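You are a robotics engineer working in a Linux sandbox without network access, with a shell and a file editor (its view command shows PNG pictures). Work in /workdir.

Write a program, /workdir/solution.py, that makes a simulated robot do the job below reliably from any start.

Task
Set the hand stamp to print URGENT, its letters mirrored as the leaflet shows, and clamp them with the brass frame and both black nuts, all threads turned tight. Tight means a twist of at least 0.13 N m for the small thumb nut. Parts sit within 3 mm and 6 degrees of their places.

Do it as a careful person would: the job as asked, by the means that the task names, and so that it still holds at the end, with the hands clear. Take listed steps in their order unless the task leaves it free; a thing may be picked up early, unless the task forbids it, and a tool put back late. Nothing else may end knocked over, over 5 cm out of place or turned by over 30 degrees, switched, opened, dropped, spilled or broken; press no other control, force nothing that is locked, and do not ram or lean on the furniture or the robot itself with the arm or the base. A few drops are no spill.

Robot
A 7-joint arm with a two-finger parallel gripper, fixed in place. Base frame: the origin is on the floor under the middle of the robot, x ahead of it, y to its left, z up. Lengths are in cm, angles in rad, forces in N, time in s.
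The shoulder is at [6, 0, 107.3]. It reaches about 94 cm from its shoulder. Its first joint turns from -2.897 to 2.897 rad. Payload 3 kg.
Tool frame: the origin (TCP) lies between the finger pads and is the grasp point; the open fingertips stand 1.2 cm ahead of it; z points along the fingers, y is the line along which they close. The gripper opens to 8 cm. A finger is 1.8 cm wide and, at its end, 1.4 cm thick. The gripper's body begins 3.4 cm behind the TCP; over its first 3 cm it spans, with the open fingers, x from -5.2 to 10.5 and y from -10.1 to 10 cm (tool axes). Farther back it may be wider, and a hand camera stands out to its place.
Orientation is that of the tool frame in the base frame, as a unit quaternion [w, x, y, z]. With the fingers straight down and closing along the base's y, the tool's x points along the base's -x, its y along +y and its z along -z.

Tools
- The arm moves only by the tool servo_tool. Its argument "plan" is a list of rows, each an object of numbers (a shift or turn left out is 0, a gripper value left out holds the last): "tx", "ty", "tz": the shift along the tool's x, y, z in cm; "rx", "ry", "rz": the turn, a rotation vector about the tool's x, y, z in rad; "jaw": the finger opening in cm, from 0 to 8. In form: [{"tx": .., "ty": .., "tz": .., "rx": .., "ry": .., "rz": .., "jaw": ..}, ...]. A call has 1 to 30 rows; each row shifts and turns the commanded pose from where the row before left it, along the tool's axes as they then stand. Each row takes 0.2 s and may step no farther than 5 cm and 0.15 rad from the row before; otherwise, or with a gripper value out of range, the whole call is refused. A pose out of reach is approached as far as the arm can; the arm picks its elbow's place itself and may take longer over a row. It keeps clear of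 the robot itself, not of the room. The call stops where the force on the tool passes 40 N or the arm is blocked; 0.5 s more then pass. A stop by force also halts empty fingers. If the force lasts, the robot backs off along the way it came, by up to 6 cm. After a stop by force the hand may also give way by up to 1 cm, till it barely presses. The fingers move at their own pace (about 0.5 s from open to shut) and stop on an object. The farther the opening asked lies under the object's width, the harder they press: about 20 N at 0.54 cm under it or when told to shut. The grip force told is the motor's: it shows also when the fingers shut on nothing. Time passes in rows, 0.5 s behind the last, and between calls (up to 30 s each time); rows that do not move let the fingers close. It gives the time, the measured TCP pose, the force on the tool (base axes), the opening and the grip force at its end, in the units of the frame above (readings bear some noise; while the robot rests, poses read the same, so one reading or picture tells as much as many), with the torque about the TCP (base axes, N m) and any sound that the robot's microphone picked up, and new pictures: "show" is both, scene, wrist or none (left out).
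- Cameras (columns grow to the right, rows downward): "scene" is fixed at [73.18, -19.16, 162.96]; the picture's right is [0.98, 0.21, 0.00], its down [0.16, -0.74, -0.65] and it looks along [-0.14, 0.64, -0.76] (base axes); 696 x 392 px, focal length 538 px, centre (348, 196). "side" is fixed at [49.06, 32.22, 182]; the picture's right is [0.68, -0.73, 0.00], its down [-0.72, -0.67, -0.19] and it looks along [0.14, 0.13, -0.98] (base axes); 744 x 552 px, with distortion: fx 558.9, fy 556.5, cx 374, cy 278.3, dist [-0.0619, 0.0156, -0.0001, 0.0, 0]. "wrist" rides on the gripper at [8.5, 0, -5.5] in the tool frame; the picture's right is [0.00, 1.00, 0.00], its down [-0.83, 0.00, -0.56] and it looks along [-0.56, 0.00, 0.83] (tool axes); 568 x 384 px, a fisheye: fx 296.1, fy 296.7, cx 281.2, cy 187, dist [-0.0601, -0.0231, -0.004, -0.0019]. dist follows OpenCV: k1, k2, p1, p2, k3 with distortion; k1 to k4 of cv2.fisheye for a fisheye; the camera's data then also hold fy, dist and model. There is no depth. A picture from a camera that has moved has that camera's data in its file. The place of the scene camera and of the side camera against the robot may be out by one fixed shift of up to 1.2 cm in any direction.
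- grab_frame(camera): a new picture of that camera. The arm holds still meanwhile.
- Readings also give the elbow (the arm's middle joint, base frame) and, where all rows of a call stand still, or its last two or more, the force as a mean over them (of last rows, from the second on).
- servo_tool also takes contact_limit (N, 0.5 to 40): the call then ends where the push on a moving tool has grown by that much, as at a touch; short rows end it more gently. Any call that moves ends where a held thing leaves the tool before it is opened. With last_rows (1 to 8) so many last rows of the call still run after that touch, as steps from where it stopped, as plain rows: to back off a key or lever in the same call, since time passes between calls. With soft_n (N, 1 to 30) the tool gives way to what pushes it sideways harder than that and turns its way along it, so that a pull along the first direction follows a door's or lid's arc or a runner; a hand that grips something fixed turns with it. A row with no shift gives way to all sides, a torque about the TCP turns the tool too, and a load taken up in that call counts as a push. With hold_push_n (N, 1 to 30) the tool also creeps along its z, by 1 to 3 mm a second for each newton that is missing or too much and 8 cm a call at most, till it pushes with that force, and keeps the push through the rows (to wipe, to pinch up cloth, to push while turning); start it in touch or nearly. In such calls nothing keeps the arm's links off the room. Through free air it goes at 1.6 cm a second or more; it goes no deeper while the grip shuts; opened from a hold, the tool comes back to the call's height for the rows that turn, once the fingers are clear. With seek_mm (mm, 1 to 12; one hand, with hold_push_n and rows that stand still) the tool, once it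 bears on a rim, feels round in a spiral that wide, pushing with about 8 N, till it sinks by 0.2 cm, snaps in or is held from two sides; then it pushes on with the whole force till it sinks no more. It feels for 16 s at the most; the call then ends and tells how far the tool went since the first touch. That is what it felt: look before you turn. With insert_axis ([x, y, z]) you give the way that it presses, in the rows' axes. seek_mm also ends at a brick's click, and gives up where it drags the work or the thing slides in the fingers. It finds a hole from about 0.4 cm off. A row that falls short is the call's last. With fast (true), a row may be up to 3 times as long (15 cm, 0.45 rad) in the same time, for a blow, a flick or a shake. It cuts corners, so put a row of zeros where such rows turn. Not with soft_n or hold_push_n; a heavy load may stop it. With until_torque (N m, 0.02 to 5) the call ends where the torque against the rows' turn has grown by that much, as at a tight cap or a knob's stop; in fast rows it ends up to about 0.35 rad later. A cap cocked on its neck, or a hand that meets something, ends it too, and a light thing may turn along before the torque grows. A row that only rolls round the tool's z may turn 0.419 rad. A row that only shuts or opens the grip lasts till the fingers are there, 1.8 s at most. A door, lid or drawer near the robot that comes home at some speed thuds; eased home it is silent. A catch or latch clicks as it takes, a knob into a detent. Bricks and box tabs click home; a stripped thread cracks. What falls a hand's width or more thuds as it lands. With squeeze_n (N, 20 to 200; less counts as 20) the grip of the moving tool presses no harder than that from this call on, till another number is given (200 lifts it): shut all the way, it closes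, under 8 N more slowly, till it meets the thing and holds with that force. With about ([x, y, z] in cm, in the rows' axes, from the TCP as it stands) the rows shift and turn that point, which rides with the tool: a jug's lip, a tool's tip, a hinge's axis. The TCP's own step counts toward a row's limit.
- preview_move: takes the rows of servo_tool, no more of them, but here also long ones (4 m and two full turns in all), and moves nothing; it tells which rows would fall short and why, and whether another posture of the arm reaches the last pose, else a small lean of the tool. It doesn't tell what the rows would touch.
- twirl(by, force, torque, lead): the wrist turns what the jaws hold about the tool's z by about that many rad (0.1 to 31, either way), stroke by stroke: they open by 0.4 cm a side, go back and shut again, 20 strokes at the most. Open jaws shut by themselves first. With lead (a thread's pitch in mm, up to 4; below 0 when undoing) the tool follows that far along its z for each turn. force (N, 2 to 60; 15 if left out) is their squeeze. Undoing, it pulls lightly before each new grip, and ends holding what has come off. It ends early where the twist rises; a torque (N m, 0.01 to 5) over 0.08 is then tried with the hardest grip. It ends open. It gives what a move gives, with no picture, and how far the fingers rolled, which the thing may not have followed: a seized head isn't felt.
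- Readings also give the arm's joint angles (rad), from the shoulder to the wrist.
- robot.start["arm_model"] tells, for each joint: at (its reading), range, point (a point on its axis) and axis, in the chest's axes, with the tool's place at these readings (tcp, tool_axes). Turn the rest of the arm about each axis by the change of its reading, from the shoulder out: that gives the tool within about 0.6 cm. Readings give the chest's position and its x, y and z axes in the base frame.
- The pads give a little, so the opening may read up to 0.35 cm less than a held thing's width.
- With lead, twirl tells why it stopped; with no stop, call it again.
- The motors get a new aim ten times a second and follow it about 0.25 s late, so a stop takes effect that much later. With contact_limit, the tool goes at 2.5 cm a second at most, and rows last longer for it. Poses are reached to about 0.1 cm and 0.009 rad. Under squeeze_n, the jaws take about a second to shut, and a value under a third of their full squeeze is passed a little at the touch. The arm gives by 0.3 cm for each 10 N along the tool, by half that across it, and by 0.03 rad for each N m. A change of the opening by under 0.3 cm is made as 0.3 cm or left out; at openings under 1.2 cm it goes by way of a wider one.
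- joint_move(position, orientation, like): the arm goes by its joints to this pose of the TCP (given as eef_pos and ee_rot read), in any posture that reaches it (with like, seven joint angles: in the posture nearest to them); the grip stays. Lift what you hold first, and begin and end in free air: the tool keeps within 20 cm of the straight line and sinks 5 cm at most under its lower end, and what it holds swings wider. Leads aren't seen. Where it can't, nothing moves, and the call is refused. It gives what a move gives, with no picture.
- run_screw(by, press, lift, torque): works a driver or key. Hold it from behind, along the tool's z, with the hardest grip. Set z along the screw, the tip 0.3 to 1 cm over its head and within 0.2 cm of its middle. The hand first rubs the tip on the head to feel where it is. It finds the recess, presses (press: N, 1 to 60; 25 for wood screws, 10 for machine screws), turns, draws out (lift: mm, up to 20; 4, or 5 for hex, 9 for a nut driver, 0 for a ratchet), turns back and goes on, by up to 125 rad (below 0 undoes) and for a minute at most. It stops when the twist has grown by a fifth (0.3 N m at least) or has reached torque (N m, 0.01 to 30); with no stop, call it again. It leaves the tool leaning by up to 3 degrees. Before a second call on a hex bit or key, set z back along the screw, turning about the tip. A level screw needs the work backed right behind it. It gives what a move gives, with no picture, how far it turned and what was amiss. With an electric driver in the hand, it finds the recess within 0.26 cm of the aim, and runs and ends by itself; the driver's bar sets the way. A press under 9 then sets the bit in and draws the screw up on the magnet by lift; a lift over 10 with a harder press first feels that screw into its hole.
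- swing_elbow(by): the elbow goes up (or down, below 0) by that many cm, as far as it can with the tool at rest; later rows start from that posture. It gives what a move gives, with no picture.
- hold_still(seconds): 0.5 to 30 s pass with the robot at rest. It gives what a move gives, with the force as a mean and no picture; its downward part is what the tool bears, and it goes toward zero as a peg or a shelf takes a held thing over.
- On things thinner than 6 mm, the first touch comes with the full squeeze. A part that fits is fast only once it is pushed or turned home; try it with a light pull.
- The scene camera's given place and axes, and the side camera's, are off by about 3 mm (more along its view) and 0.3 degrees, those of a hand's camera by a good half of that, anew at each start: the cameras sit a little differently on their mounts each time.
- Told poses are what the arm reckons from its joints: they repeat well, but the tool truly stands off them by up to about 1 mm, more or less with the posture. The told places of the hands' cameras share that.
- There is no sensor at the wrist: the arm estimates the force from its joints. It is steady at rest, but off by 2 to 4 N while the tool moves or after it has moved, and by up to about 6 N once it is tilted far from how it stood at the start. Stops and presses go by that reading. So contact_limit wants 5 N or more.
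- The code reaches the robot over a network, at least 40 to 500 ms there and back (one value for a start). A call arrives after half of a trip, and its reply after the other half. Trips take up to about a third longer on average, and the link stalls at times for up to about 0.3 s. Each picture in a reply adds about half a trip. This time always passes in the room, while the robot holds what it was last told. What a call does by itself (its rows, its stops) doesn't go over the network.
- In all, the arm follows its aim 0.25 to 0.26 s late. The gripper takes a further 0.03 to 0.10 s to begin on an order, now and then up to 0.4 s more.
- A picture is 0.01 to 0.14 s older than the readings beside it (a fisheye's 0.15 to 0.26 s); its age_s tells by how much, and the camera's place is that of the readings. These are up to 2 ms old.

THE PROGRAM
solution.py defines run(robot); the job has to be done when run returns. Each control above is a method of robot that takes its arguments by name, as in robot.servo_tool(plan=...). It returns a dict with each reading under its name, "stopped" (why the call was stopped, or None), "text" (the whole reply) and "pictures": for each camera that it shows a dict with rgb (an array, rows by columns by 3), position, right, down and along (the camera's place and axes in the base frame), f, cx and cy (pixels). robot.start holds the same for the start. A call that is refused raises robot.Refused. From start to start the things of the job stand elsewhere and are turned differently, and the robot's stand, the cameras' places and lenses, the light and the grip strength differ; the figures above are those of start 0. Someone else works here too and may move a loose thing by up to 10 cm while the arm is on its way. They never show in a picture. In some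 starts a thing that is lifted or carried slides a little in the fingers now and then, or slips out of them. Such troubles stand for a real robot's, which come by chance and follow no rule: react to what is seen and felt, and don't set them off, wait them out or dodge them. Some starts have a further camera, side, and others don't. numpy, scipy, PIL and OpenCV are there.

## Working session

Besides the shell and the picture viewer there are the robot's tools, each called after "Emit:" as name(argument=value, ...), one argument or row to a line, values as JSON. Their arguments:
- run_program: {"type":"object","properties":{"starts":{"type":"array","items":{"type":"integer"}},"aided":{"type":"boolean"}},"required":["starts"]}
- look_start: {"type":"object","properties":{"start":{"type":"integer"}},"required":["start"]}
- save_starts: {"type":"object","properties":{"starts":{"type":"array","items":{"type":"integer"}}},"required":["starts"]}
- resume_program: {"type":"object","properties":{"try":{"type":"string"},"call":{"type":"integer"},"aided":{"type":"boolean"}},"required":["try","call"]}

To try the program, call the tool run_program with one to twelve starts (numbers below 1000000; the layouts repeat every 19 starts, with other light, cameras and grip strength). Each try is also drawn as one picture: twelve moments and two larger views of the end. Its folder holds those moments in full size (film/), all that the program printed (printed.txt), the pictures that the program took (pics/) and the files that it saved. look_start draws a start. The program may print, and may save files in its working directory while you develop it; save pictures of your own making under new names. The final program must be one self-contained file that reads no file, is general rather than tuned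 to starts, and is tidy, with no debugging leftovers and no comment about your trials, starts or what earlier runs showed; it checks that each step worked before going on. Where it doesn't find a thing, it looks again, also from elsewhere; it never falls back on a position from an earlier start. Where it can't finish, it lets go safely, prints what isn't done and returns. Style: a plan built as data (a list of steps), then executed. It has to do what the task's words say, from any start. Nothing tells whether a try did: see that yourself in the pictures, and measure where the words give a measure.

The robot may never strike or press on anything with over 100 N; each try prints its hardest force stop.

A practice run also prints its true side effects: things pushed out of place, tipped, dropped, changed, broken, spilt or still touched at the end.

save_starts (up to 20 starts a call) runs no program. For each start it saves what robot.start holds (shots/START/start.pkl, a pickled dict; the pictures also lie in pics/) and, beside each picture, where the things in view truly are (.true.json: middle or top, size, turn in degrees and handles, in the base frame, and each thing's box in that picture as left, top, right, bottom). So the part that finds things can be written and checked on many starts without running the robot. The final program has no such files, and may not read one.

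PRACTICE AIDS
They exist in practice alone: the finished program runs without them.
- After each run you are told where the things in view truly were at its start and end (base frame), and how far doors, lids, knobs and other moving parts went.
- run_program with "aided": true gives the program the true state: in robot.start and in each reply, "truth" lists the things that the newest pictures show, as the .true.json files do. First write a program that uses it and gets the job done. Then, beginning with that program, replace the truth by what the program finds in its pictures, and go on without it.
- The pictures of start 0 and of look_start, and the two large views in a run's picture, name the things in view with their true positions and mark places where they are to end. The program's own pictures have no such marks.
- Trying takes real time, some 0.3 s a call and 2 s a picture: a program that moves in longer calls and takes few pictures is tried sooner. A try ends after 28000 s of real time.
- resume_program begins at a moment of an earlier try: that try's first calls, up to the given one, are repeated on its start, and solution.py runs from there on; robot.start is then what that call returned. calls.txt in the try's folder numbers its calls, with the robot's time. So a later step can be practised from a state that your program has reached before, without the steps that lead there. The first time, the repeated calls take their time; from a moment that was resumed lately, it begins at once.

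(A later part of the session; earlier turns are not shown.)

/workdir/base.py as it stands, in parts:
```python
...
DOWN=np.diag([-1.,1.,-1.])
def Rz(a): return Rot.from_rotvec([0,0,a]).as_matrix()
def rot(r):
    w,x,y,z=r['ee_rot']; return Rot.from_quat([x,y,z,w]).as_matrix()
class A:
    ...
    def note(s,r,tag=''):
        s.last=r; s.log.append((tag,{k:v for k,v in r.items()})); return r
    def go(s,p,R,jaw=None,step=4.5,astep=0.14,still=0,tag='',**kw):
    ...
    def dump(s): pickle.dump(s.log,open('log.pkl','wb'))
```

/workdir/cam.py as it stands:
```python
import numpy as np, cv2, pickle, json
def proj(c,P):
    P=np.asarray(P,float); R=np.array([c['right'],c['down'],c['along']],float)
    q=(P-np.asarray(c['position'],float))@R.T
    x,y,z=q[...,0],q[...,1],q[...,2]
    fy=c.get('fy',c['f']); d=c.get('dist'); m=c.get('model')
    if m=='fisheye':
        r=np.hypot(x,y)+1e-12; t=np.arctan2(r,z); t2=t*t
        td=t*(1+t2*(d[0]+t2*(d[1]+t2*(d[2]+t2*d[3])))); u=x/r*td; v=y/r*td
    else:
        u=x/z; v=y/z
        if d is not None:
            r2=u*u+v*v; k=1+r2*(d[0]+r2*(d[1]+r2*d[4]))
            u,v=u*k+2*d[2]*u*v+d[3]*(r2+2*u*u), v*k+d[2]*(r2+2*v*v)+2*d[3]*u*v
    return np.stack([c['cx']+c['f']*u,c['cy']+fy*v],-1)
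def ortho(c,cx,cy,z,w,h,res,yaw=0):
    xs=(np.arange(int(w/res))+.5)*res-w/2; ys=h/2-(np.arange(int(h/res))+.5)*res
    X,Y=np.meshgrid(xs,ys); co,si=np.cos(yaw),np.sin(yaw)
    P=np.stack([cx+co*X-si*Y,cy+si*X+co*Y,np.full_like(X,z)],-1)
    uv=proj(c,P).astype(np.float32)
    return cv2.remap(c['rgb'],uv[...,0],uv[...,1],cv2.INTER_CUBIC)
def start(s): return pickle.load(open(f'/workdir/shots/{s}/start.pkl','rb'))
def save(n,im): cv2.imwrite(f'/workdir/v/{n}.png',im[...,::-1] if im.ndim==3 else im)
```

View /workdir/v/a.png

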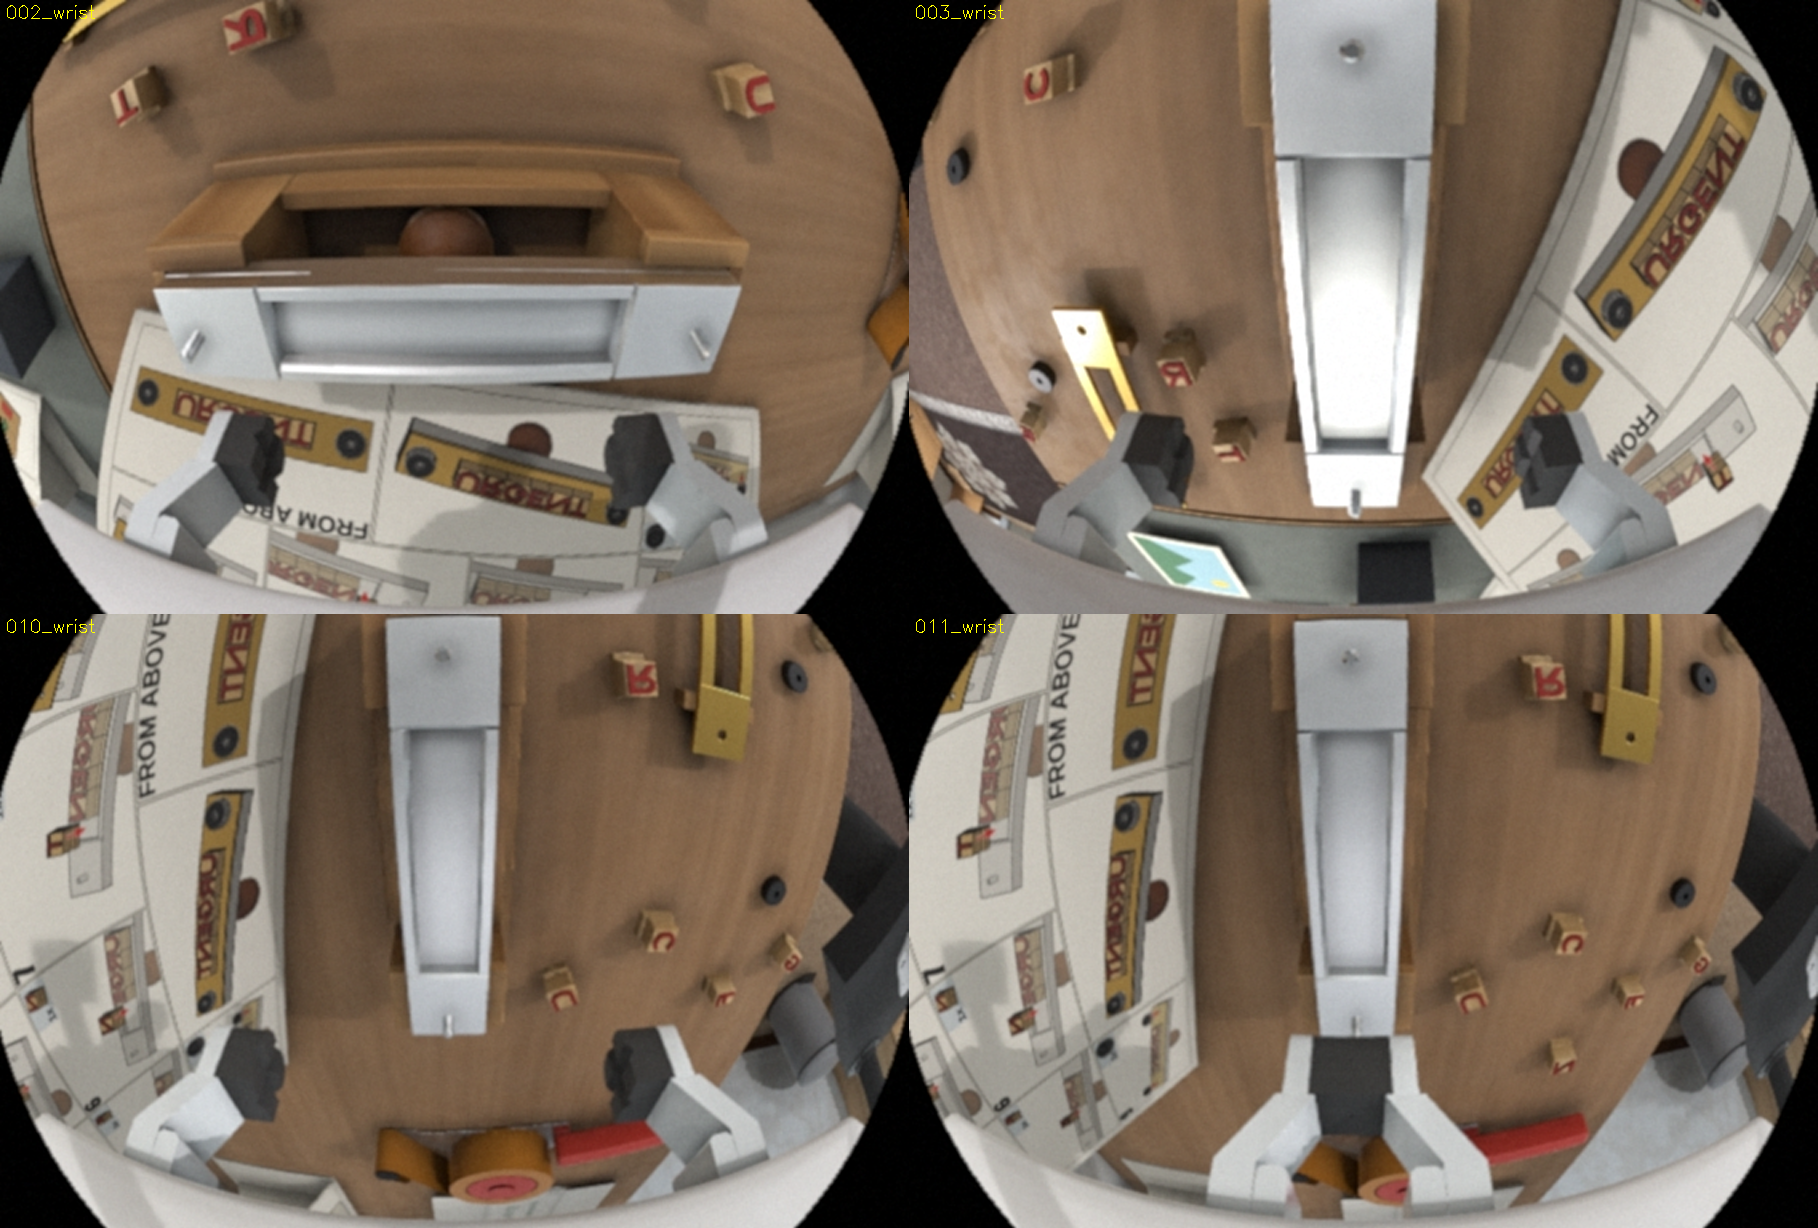

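View /workdir/v/b.png

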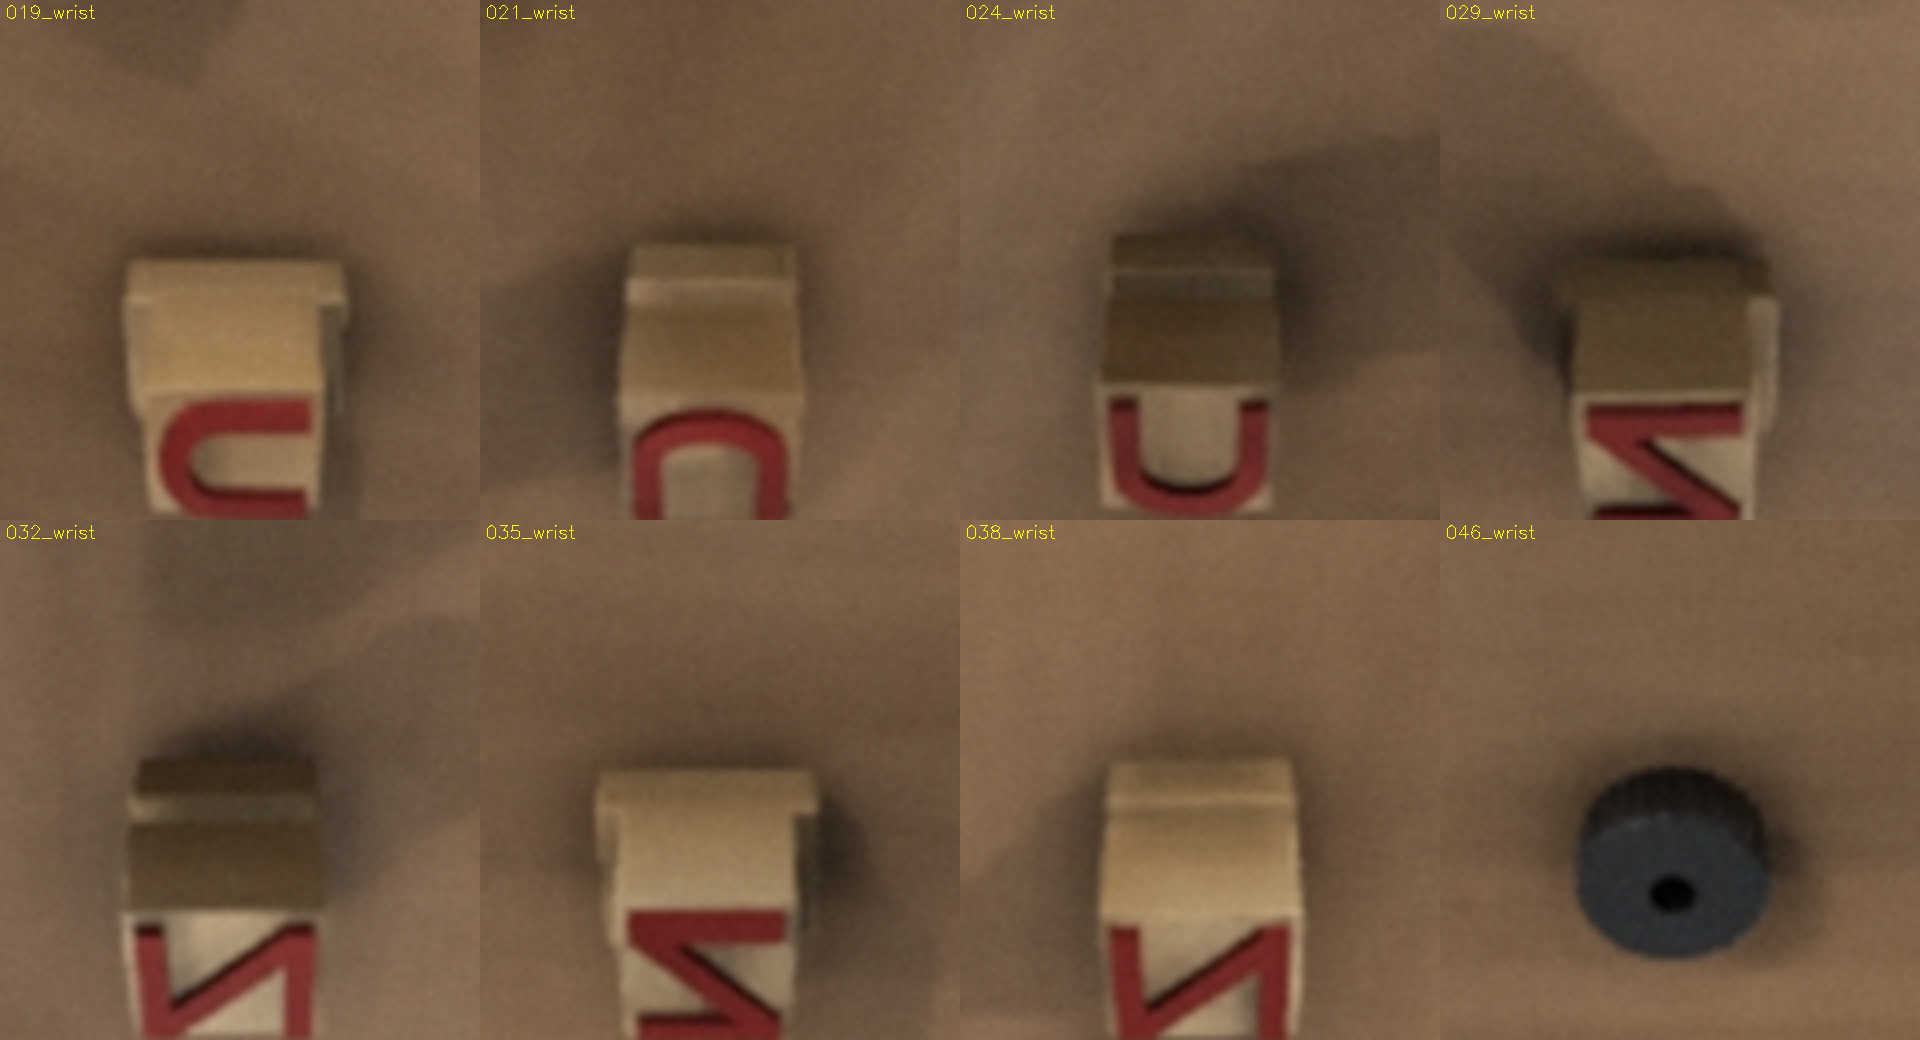

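View /workdir/v/c.png

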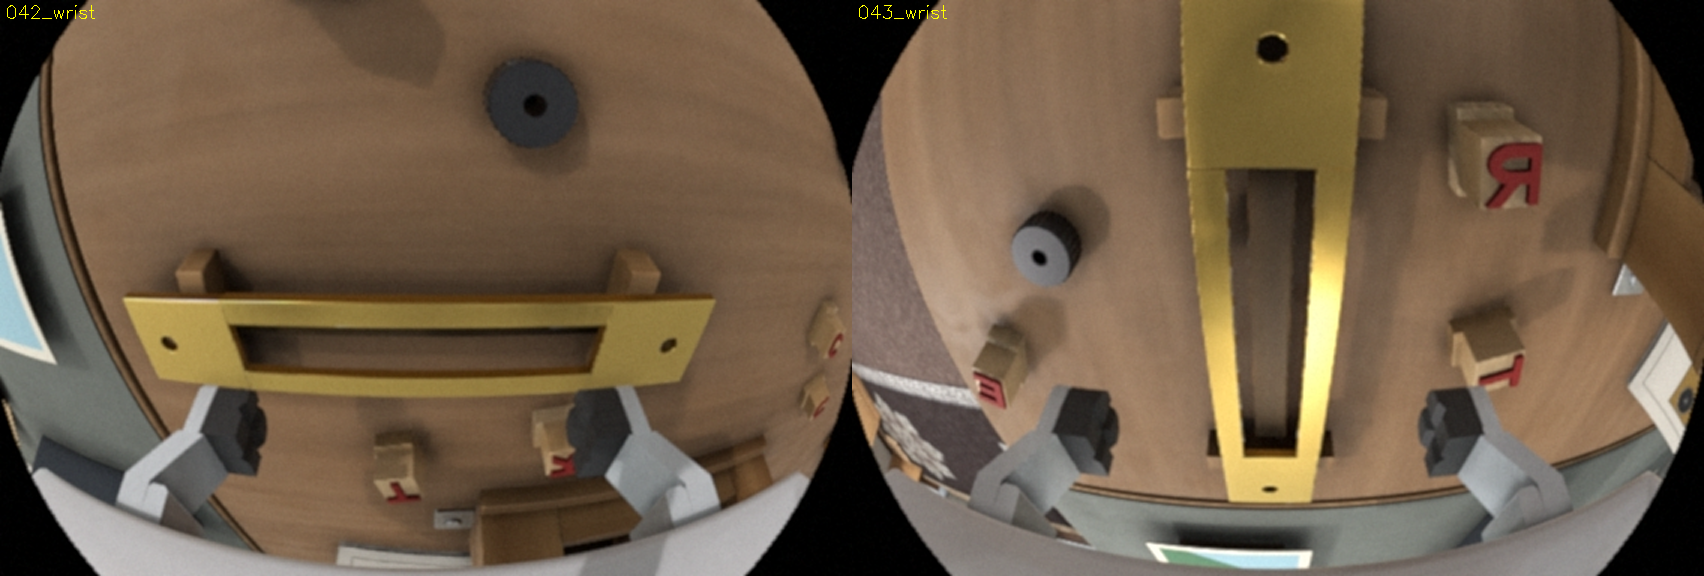

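```bash
cd /workdir; python3 -c "
import pickle,numpy as np
np.set_printoptions(precision=6,suppress=True)
L=pickle.load(open('runs/002_start18/log.pkl','rb'))
from base import *
for tag,r in L[:8]:
    c=r['pictures']['wrist']; R=rot(r)
    Rc=np.array([c['right'],c['down'],c['along']])
    print(tag,c['position'],c['age_s'],R.T@(c['position']-r['eef_pos']),(Rc@R).ravel())
print({k:v for k,v in c.items() if k!='rgb'}); print({k:v for k,v in r.items() if k not in('pictures','truth','text')})
print([t for t in r['truth'] if 'stamp' in t['name']])
from cam import *
ims=[]
for i in (1,2,5,6):
    ims.append(ortho(L[i][1]['pictures']['wrist'],58.7,39.6,82.1,21,5,0.0125,-np.pi/4))
save('a',np.vstack(ims))
"
```

```text
holder 45 15 [ 52.68  33.68 102.56] 0.189 [ 8.450005  0.052188 -5.53    ] [-0.003736  0.999996 -0.0003   -0.826401 -0.003193 -0.563    -0.563002
 -0.001924  0.8264  ]
holder 45 5 [52.64 33.68 92.53] 0.21 [ 8.478452  0.044152 -5.52    ] [-0.001407  1.000004 -0.0001   -0.826124 -0.001178 -0.5635   -0.5635
 -0.000523  0.8261  ]
holder -45 5 [52.64 45.63 92.56] 0.216 [ 8.533807  0.056872 -5.518532] [-0.003419  0.999992 -0.00203  -0.82722  -0.003955 -0.561961 -0.561898
 -0.00027   0.827226]
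holder -45 10 [52.7  45.7  97.45] 0.202 [ 8.557088  0.023678 -5.481595] [-0.001208  1.000001 -0.002361 -0.826861 -0.002438 -0.562356 -0.56235
  0.001187  0.826884]
holder 0 5 [50.16 39.69 92.49] 0.203 [ 8.488917  0.056012 -5.497095] [-0.0029    0.999996 -0.000896 -0.826824 -0.002879 -0.562444 -0.562445
 -0.000774  0.826829]
holder 90 5 [58.62 31.17 92.56] 0.209 [ 8.457811 -0.011714 -5.508048] [-0.003574  1.000017  0.001479 -0.826112 -0.002058 -0.563665 -0.563682
 -0.003238  0.82611 ]
holder 135 5 [64.75 33.68 92.47] 0.199 [ 8.4611   -0.051466 -5.537774] [-0.002702  0.999992  0.000482 -0.827638 -0.001944 -0.561314 -0.56136
 -0.001953  0.827613]
holder 135 10 [64.77 33.63 97.46] 0.195 [ 8.490274 -0.043196 -5.505042] [-0.002975  1.000005  0.001493 -0.826294 -0.001609 -0.563194 -0.563203
 -0.002945  0.826246]
{'position': array([64.77, 33.63, 97.46]), 'right': array([-0.7114, -0.7028,  0.0019]), 'down': array([-0.5788,  0.5874,  0.5656]), 'along': array([-0.3986,  0.4013, -0.8246]), 'f': 296.1, 'cx': 281.2, 'cy': 187.0, 'fy': 296.7, 'dist': array([-0.0601, -0.0231, -0.004 , -0.0019]), 'model': 'fisheye', 'age_s': 0.195}
{'stopped': None, 'time_s': 18.1, 'eef_pos': [58.73, 39.62, 91.98], 'ee_rot': [0.001, 0.923, -0.384, -0.002], 'ft_force': [0.1, 1.3, -0.1], 'mean force': [-0.13, 0.98, 0.0], 'ft_torque': [-0.12, 0.15, 0.03], 'finger_gap': 8.0, 'grasp_force': 0.0, 'joint angles': [0.408, 0.518, 0.265, 1.761, -0.164, 0.887, -1.607], 'elbow': [25.9, 11.0, 130.8], "joints allow a turn about the tool's z of": [4.189, -2.443], 'chest position': [0.01, 0.0, 107.31], 'chest axes': [[1.0, 0.0, 0.0], [0.0, 1.0, 0.0], [0.0, 0.0, 1.0]]}
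[{'name': 'stamp holder', 'centre': [58.7, 39.6, 79.5], 'size': [18.6, 3.6, 7.8], 'yaw': -45.0, 'tilt': 0, 'foot_top_z': [75.6, 83.4]}, {'name': 'stamp leaflet', 'centre': [71.8, 52.7, 87.3], 'size': [42.0, 19.3, 26.5], 'yaw': -58.0, 'tilt': 0, 'foot_top_z': [74.0, 100.5]}]
```

View /workdir/v/a.png

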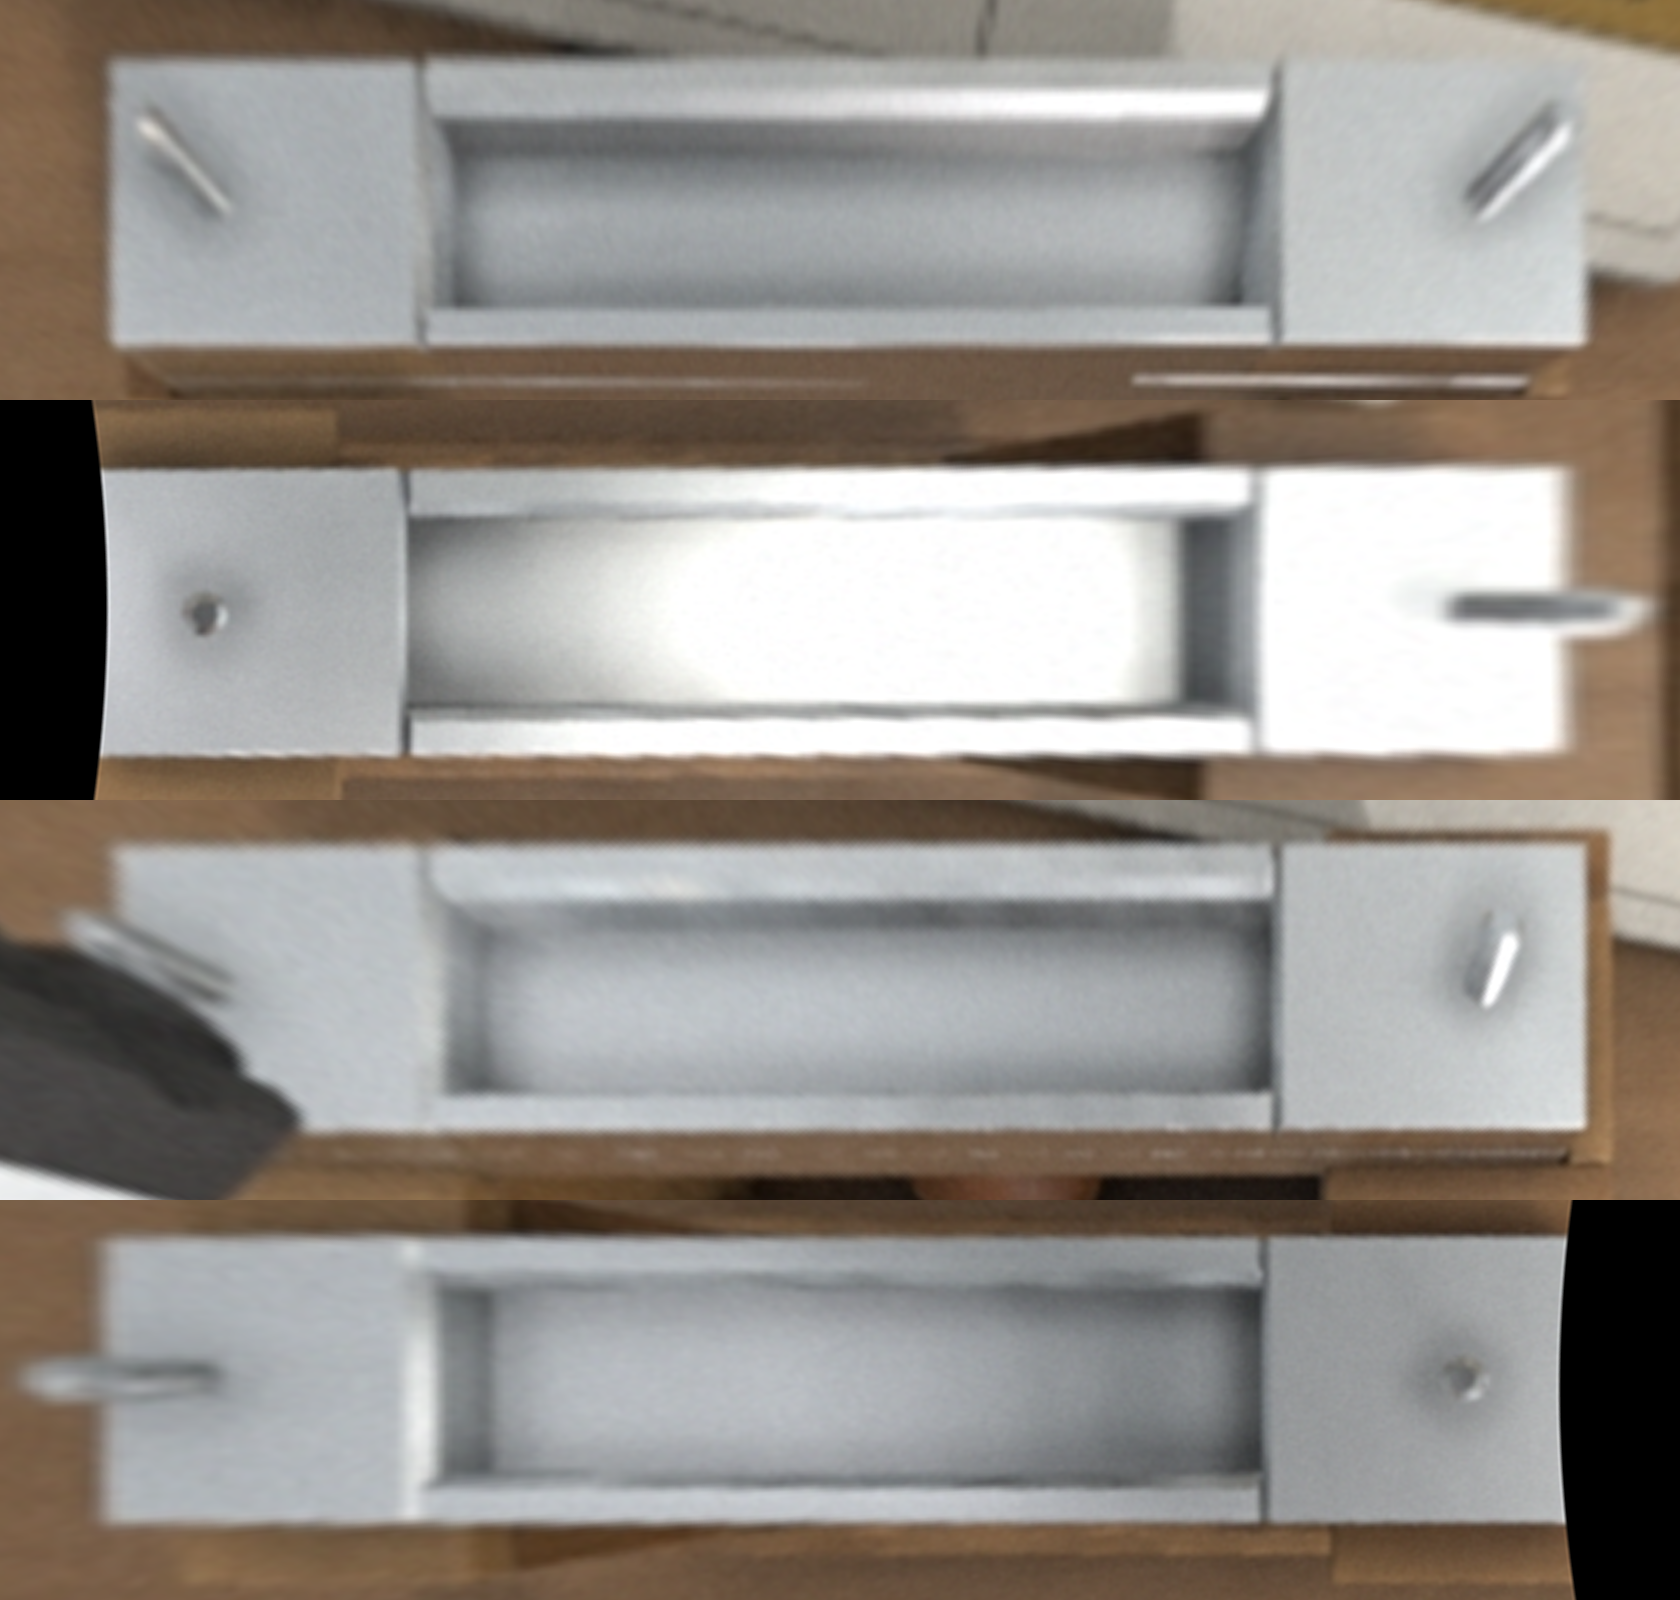

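```bash
cd /workdir; fc-list 2>/dev/null | head; find / -iname "*.ttf" 2>/dev/null | head -20; cat > edge.py <<'E'
import numpy as np, cv2
from scipy.spatial.transform import Rotation as Rot
from scipy.optimize import least_squares
from scipy import ndimage as ndi
from cam import proj
def pose(p=(0,0,0),rv=(0,0,0)):
    T=np.eye(4); T[:3,:3]=Rot.from_rotvec(rv).as_matrix(); T[:3,3]=p; return T
def app(T,P): return np.asarray(P)@T[:3,:3].T+T[:3,3]
def camT(c):
    T=np.eye(4); R=np.array([c['right'],c['down'],c['along']]).T; U,_,V=np.linalg.svd(R); T[:3,:3]=U@V; T[:3,3]=c['position']; return T
def pc(c,T,P):
    return proj(dict(c,position=T[:3,3],right=T[:3,0],down=T[:3,1],along=T[:3,2]),P)
def outline(poly,z,step=0.25,trim=0.15):
    P=[];D=[]
    poly=np.asarray(poly,float)
    for a,b in zip(poly,np.roll(poly,-1,0)):
        L=np.linalg.norm(b-a); d=(b-a)/L
        for s in np.linspace(trim,L-trim,max(2,int(L/step))): P.append([*(a+s*d),z]); D.append([*d,0])
    return np.array(P),np.array(D)
def rect(a,b): return [(-a,-b),(a,-b),(a,b),(-a,b)]
def find(img,uv,n,rng,pol):
    s=np.arange(-rng-1,rng+1.01,.25); q=uv[:,None]+s[None,:,None]*n[:,None]
    pr=ndi.map_coordinates(img,[q[...,1],q[...,0]],order=1,mode='nearest')
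    g=ndi.gaussian_filter1d(pr,3,axis=1,order=1)*4
    g=np.abs(g) if pol==0 else g*pol
    k=np.argmax(g[:,4:-4],1)+4; i=np.arange(len(k)); a,b,c=g[i,k-1],g[i,k],g[i,k+1]
    off=s[k]+.25*np.clip((a-c)/(2*(a-2*b+c)-1e-9),-1,1)
    H,W=img.shape
    ok=(b>=a)&(b>=c)&(uv[:,0]>3)&(uv[:,0]<W-4)&(uv[:,1]>3)&(uv[:,1]<H-4)
    return off,b*ok
def meas(c,Tc,img,P,D,rng,pol):
    uv=pc(c,Tc,P); t=pc(c,Tc,P+.01*D)-uv; t/=np.linalg.norm(t,axis=1)[:,None]; n=np.stack([-t[:,1],t[:,0]],1)
    off,st=find(img,uv,n,rng,pol); return uv+off[:,None]*n,n,st
E
cat > m1.py <<'E'
import pickle
from edge import *
from cam import *
np.set_printoptions(precision=3,suppress=True,linewidth=150)
L=pickle.load(open('runs/002_start18/log.pkl','rb'))
V=[r['pictures']['wrist'] for t,r in L[:11]]
P,D=outline(rect(9.3,1.8),0)
def Th(x): return pose(x[:3],[0,0,x[3]])
x=np.array([58.7,39.6,82.1,-np.pi/4,0,0,0,0,0,0,0,0])
def pts(x): return app(Th(x),P*[1+x[10]/9.3,1+x[11]/1.8,1])
for rng in (8,4,2,2):
    M=[]
    for c in V:
        Tc=camT(c)@pose(x[4:7],x[7:10]); q,n,st=meas(c,Tc,c['rgb'][...,2].astype(float),pts(x),D@Th(x)[:3,:3].T,rng,-1); M.append((q,n,st>8))
    def res(x): return np.concatenate([(((pc(c,camT(c)@pose(x[4:7],x[7:10]),pts(x))-q)*n).sum(1))[ok] for c,(q,n,ok) in zip(V,M)]+[x[4:7]/.15,x[7:10]/.003])
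    s=least_squares(res,x,loss='soft_l1',f_scale=.3); x=s.x; print(x,np.median(abs(s.fun)))
for c,(q,n,ok) in zip(V,M):
    Tc=camT(c)@pose(x[4:7],x[7:10])
    def r(d): return (((pc(c,Tc,app(Th(x+np.r_[d,np.zeros(8)]),P*[1+x[10]/9.3,1+x[11]/1.8,1]))-q)*n).sum(1))[ok]
    s=least_squares(r,np.zeros(4),loss='cauchy',f_scale=.3); print(ok.sum(),s.x*[1,1,1,57.3],np.median(abs(s.fun)))
E
python3 m1.py
```

```text
[58.686 39.687 81.931 -0.784  0.211 -0.051 -0.011 -0.    -0.    -0.     0.029  0.015] 0.18227951514516122
[58.686 39.686 81.923 -0.784  0.216 -0.061 -0.016 -0.001 -0.001 -0.     0.035  0.016] 0.1776354910905381
[58.686 39.686 81.918 -0.784  0.217 -0.066 -0.016 -0.001 -0.001 -0.     0.038  0.017] 0.17784692794358992
[58.686 39.686 81.918 -0.784  0.217 -0.066 -0.017 -0.001 -0.001 -0.     0.038  0.017] 0.17803382247356422
176 [-0.012 -0.004  0.055  0.126] 0.11395311859139721
150 [-0.043  0.006  0.028  0.005] 0.1190844669267557
158 [-0.008  0.015  0.032  0.035] 0.10992004337300644
161 [-0.031  0.031 -0.011 -0.002] 0.14145918667533341
158 [-0.011 -0.003 -0.023 -0.222] 0.1253675937094422
157 [0.004 0.009 0.011 0.017] 0.085073011927873
158 [-0.048  0.038 -0.009 -0.031] 0.10665898743405175
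162 [ 0.009  0.004 -0.027  0.01 ] 0.09564143786136599
171 [-0.002 -0.01  -0.058  0.013] 0.09131235254145201
162 [ 0.014 -0.01  -0.038 -0.   ] 0.09848185818777222
162 [ 0.011 -0.007 -0.042  0.009] 0.08848009636766554
```

```bash
cd /workdir; cat > ex2.py <<'E'
def lean(az,th): return Rz(np.radians(az))@Rot.from_rotvec([0,-np.radians(th),0]).as_matrix()@Rz(np.pi)@DOWN
def run(robot):
    a=A(robot)
    T={t['name']:t for t in robot.start['truth']}
    H=np.array([58.7,39.6,82.])
    a.go(H+[0,0,15],Rz(np.radians(135))@DOWN)
    a.go(H+[0,0,7],Rz(np.radians(135))@DOWN,show='wrist',still=2,tag='base')
    seq=[{}]*2+[{'tx':.02}]*5+[{'tx':-.02}]*5+[{'ty':.05}]*3+[{'ty':-.05}]*3+[{'tz':.05}]*3+[{'tz':-.05}]*3+[{'rz':.003}]*4+[{'rz':-.003}]*4+[{'tx':1},{'tx':-1},{'ty':1},{'ty':-1},{'tz':1},{'tz':-1},{'tz':-1},{'tz':1}]
    for s in seq:
        r=robot.servo_tool(plan=[dict({'tx':0},**s),{'tx':0},{'tx':0}],show='wrist'); a.note(r,'step '+str(s))
    a.p=np.array(r['eef_pos']); a.R=rot(r)
    a.go(H+[0,0,12],lean(45,0),tag='x')
    for th,dz in ((0,8),(17,6),(34,6),(34,3.5)):
        a.go(H+[0,0,dz],lean(45,th),show='wrist',still=2,tag=f'lean {th}')
    a.go(H+[0,0,12],lean(45,34))
    for n in [f'letter {k} block' for k in 'ucfngert']+['small thumb nut','brass frame']:
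        c=np.array(T[n]['centre']); R=lean(45,30)
        a.go([a.p[0],a.p[1],92 if n[7] in 'ut' or 'nut' in n else 84],R)
        p=np.array([c[0],c[1],80.5])-(R@[8.5,0,-5.5])*[1,1,0]
        if n[7] in 'urt': p[2]=88
        a.go([p[0],p[1],a.p[2]],R)
        a.go(p,R,show='wrist',still=2,tag=n)
    a.dump()
E
cat base.py ex2.py > solution.py
```

```text
(no output)
```

Emit:
run_program(
  starts=[18],
  aided=true,
)

```text
start 18: the program ran to its end; ended at 96 s after 78 calls; force stops 0; side effects: none; picture: runs/003_start18/film.png
truly, at the start (base frame, cm): letter u block middle [44.3, 43.5, 75.2], turned 71.0 degrees; letter r block middle [57.2, 28.0, 75.2], turned 54.0 degrees; letter g block middle [31.7, 28.2, 75.2], turned -161.0 degrees; letter e block middle [51.5, 11.2, 75.2], turned 27.0 degrees; letter n block middle [31.6, 42.8, 75.2], turned -130.0 degrees; letter t block middle [63.1, 24.6, 75.2], turned -31.0 degrees; brass frame middle [57.4, 20.0, 75.6], turned -45.0 degrees; small thumb nut middle [50.7, 17.2, 74.5], turned -165.0 degrees; small thumb nut middle [38.3, 27.0, 74.5], turned 21.0 degrees; letter f block middle [33.8, 34.8, 75.2], turned -39.0 degrees; letter c block middle [43.2, 36.0, 75.2], turned -49.0 degrees; stamp holder middle [58.7, 39.6, 79.5], turned -45.0 degrees; frame rest middle [57.4, 20.0, 74.7], turned -45.0 degrees
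truly, at the end (base frame, cm): letter u block middle [44.3, 43.5, 75.2], turned 71.0 degrees; letter r block middle [57.2, 28.0, 75.2], turned 54.0 degrees; letter g block middle [31.7, 28.2, 75.2], turned -161.0 degrees; letter e block middle [51.5, 11.2, 75.2], turned 27.0 degrees; letter n block middle [31.6, 42.8, 75.2], turned -130.0 degrees; letter t block middle [63.1, 24.6, 75.2], turned -31.0 degrees; brass frame middle [57.4, 20.0, 75.6], turned -45.0 degrees; small thumb nut middle [50.7, 17.2, 74.5], turned -165.0 degrees; small thumb nut middle [38.3, 27.0, 74.5], turned 21.0 degrees; frame rest middle [57.4, 20.0, 74.7], turned -45.0 degrees; stamp holder middle [58.7, 39.6, 79.5], turned -45.0 degrees; letter c block middle [43.2, 36.0, 75.2], turned -49.0 degrees; postcard middle [72.8, 0.7, 75.4], turned -45.0 degrees; sender label middle [81.7, 16.9, 80.5], turned 45.0 degrees; letter f block middle [33.8, 34.8, 75.2], turned -39.0 degrees; green seal middle [85.3, 12.5, 80.6], turned -45.0 degrees
truly, parts that move: white carton right bottom flap turns from 90 (shut) to 0 (open) degrees: -0 at the start, -0 to -0 on the way, -0 at the end; white carton right wall turns from 90 (shut) to 0 (open) degrees: 2 at the start, 2 to 2 on the way, 2 at the end
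8.0 0.2 None
 t 66.6 err [0.02 0.04 0.01] [ 0.33 -0.13  0.36] F [-0.3, 0.1, 2.2] gap 8.0 0.0 None
 t 67.6 err [-0.09 -0.02  0.05] [ 0.    0.03 -0.09] F [-0.8, -0.2, 1.5] gap 8.0 0.0 None
letter c block t 68.7 err [ 0.04 -0.04  0.01] [-0.1  -0.01 -0.12] F [-0.7, 0.2, 1.0] gap 8.0 0.1 None
 t 69.5 err [0.   0.02 0.01] [-0.1  -0.01 -0.12] F [-0.3, -0.3, -1.0] gap 8.0 0.1 None
 t 70.8 err [ 0.   -0.02 -0.02] [-0.09 -0.07  0.4 ] F [0.4, 0.0, 1.8] gap 8.0 0.0 None
letter f block t 71.5 err [0.07 0.06 2.46] [-0.5   0.1  -0.22] F [-0.8, -0.4, 0.9] gap 8.0 0.1 None
 t 72.3 err [-0.04 -0.02 -0.04] [0.21 0.45 0.4 ] F [0.9, -0.8, 0.9] gap 8.0 0.0 None
 t 73.2 err [-0.04 -0.01 -0.03] [-0.1  -0.01 -0.12] F [0.5, -0.3, 0.3] gap 8.0 0.0 None
letter n block t 74.4 err [0.11 0.03 0.05] [ 0.04 -0.07 -0.1 ] F [0.2, 0.8, 2.9] gap 8.0 0.1 None
 t 75.3 err [-0.06  0.   -0.05] [-0.01 -0.    0.05] F [0.4, -1.0, 1.0] gap 8.0 0.0 None
 t 76.6 err [0.07 5.04 0.19] [-0.38 -0.   -0.06] F [-0.3, 1.1, 1.7] gap 8.0 0.1 None
letter g block t 77.3 err [0.05 4.7  3.55] [-0.95  0.15 -0.08] F [-0.5, 0.0, 1.7] gap 8.0 0.1 None
 t 78.3 err [0.06 0.09 0.16] [-0.28  0.43 -0.12] F [0.8, -0.1, 1.4] gap 8.0 0.1 None
 t 79.0 err [-1.970e+01  2.179e+01 -1.000e-02] [-0.21  0.46  0.01] F [0.7, 0.0, 1.4] gap 8.0 0.0 None
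letter e block t 79.9 err [-18.26  20.35   3.61] [-0.74  0.6  -0.06] F [-1.9, 0.1, 1.2] gap 8.0 0.0 None
 t 80.7 err [-0.01  0.    0.2 ] [-0.74  0.6  -0.06] F [-1.2, 0.0, 0.8] gap 8.0 0.0 None
 t 82.4 err [ 0.04  0.06 -0.06] [0.06 0.03 0.18] F [-1.6, 0.5, 0.3] gap 8.0 0.0 None
letter r block t 84.0 err [ 0.   -0.08 -0.01] [ 0.2  -0.   -0.28] F [0.6, -0.1, 0.3] gap 8.0 0.1 None
 t 84.8 err [-0.02  0.    0.06] [-0.43  0.34  0.1 ] F [-0.9, -0.5, 0.2] gap 8.0 0.1 None
 t 85.8 err [0.03 0.   0.03] [ 0.24 -0.41  0.18] F [-2.0, 0.9, 0.9] gap 8.0 0.2 None
letter t block t 86.9 err [-0.11  0.   -0.09] [ 0.06  0.18 -0.05] F [-0.5, -0.7, 0.8] gap 8.0 0.0 None
 t 87.7 err [0.04 0.01 0.03] [ 0.03  0.05 -0.19] F [0.0, -0.4, 0.2] gap 8.0 0.1 None
 t 90.1 err [ 0.05 -0.04 -0.03] [-0.03 -0.1  -0.23] F [-0.5, 0.3, 1.2] gap 8.0 0.0 None
small thumb nut t 91.7 err [-0.07  0.04 -0.02] [-0.07 -0.03  0.26] F [-1.8, -1.7, 1.2] gap 8.0 0.0 None
 t 92.5 err [0.   0.01 0.03] [-0.17 -0.07  0.23] F [0.5, 0.2, -0.2] gap 8.0 0.0 None
 t 94.2 err [ 0.07 -0.17 -0.13] [ 0.03  0.2  -0.43] F [-0.8, -1.8, 0.7] gap 8.0 0.1 None
brass frame t 95.7 err [-0.09  0.08  0.05] [ 0.22 -0.06  0.24] F [-0.6, 0.1, 2.2] gap 8.0 0.1 None
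```

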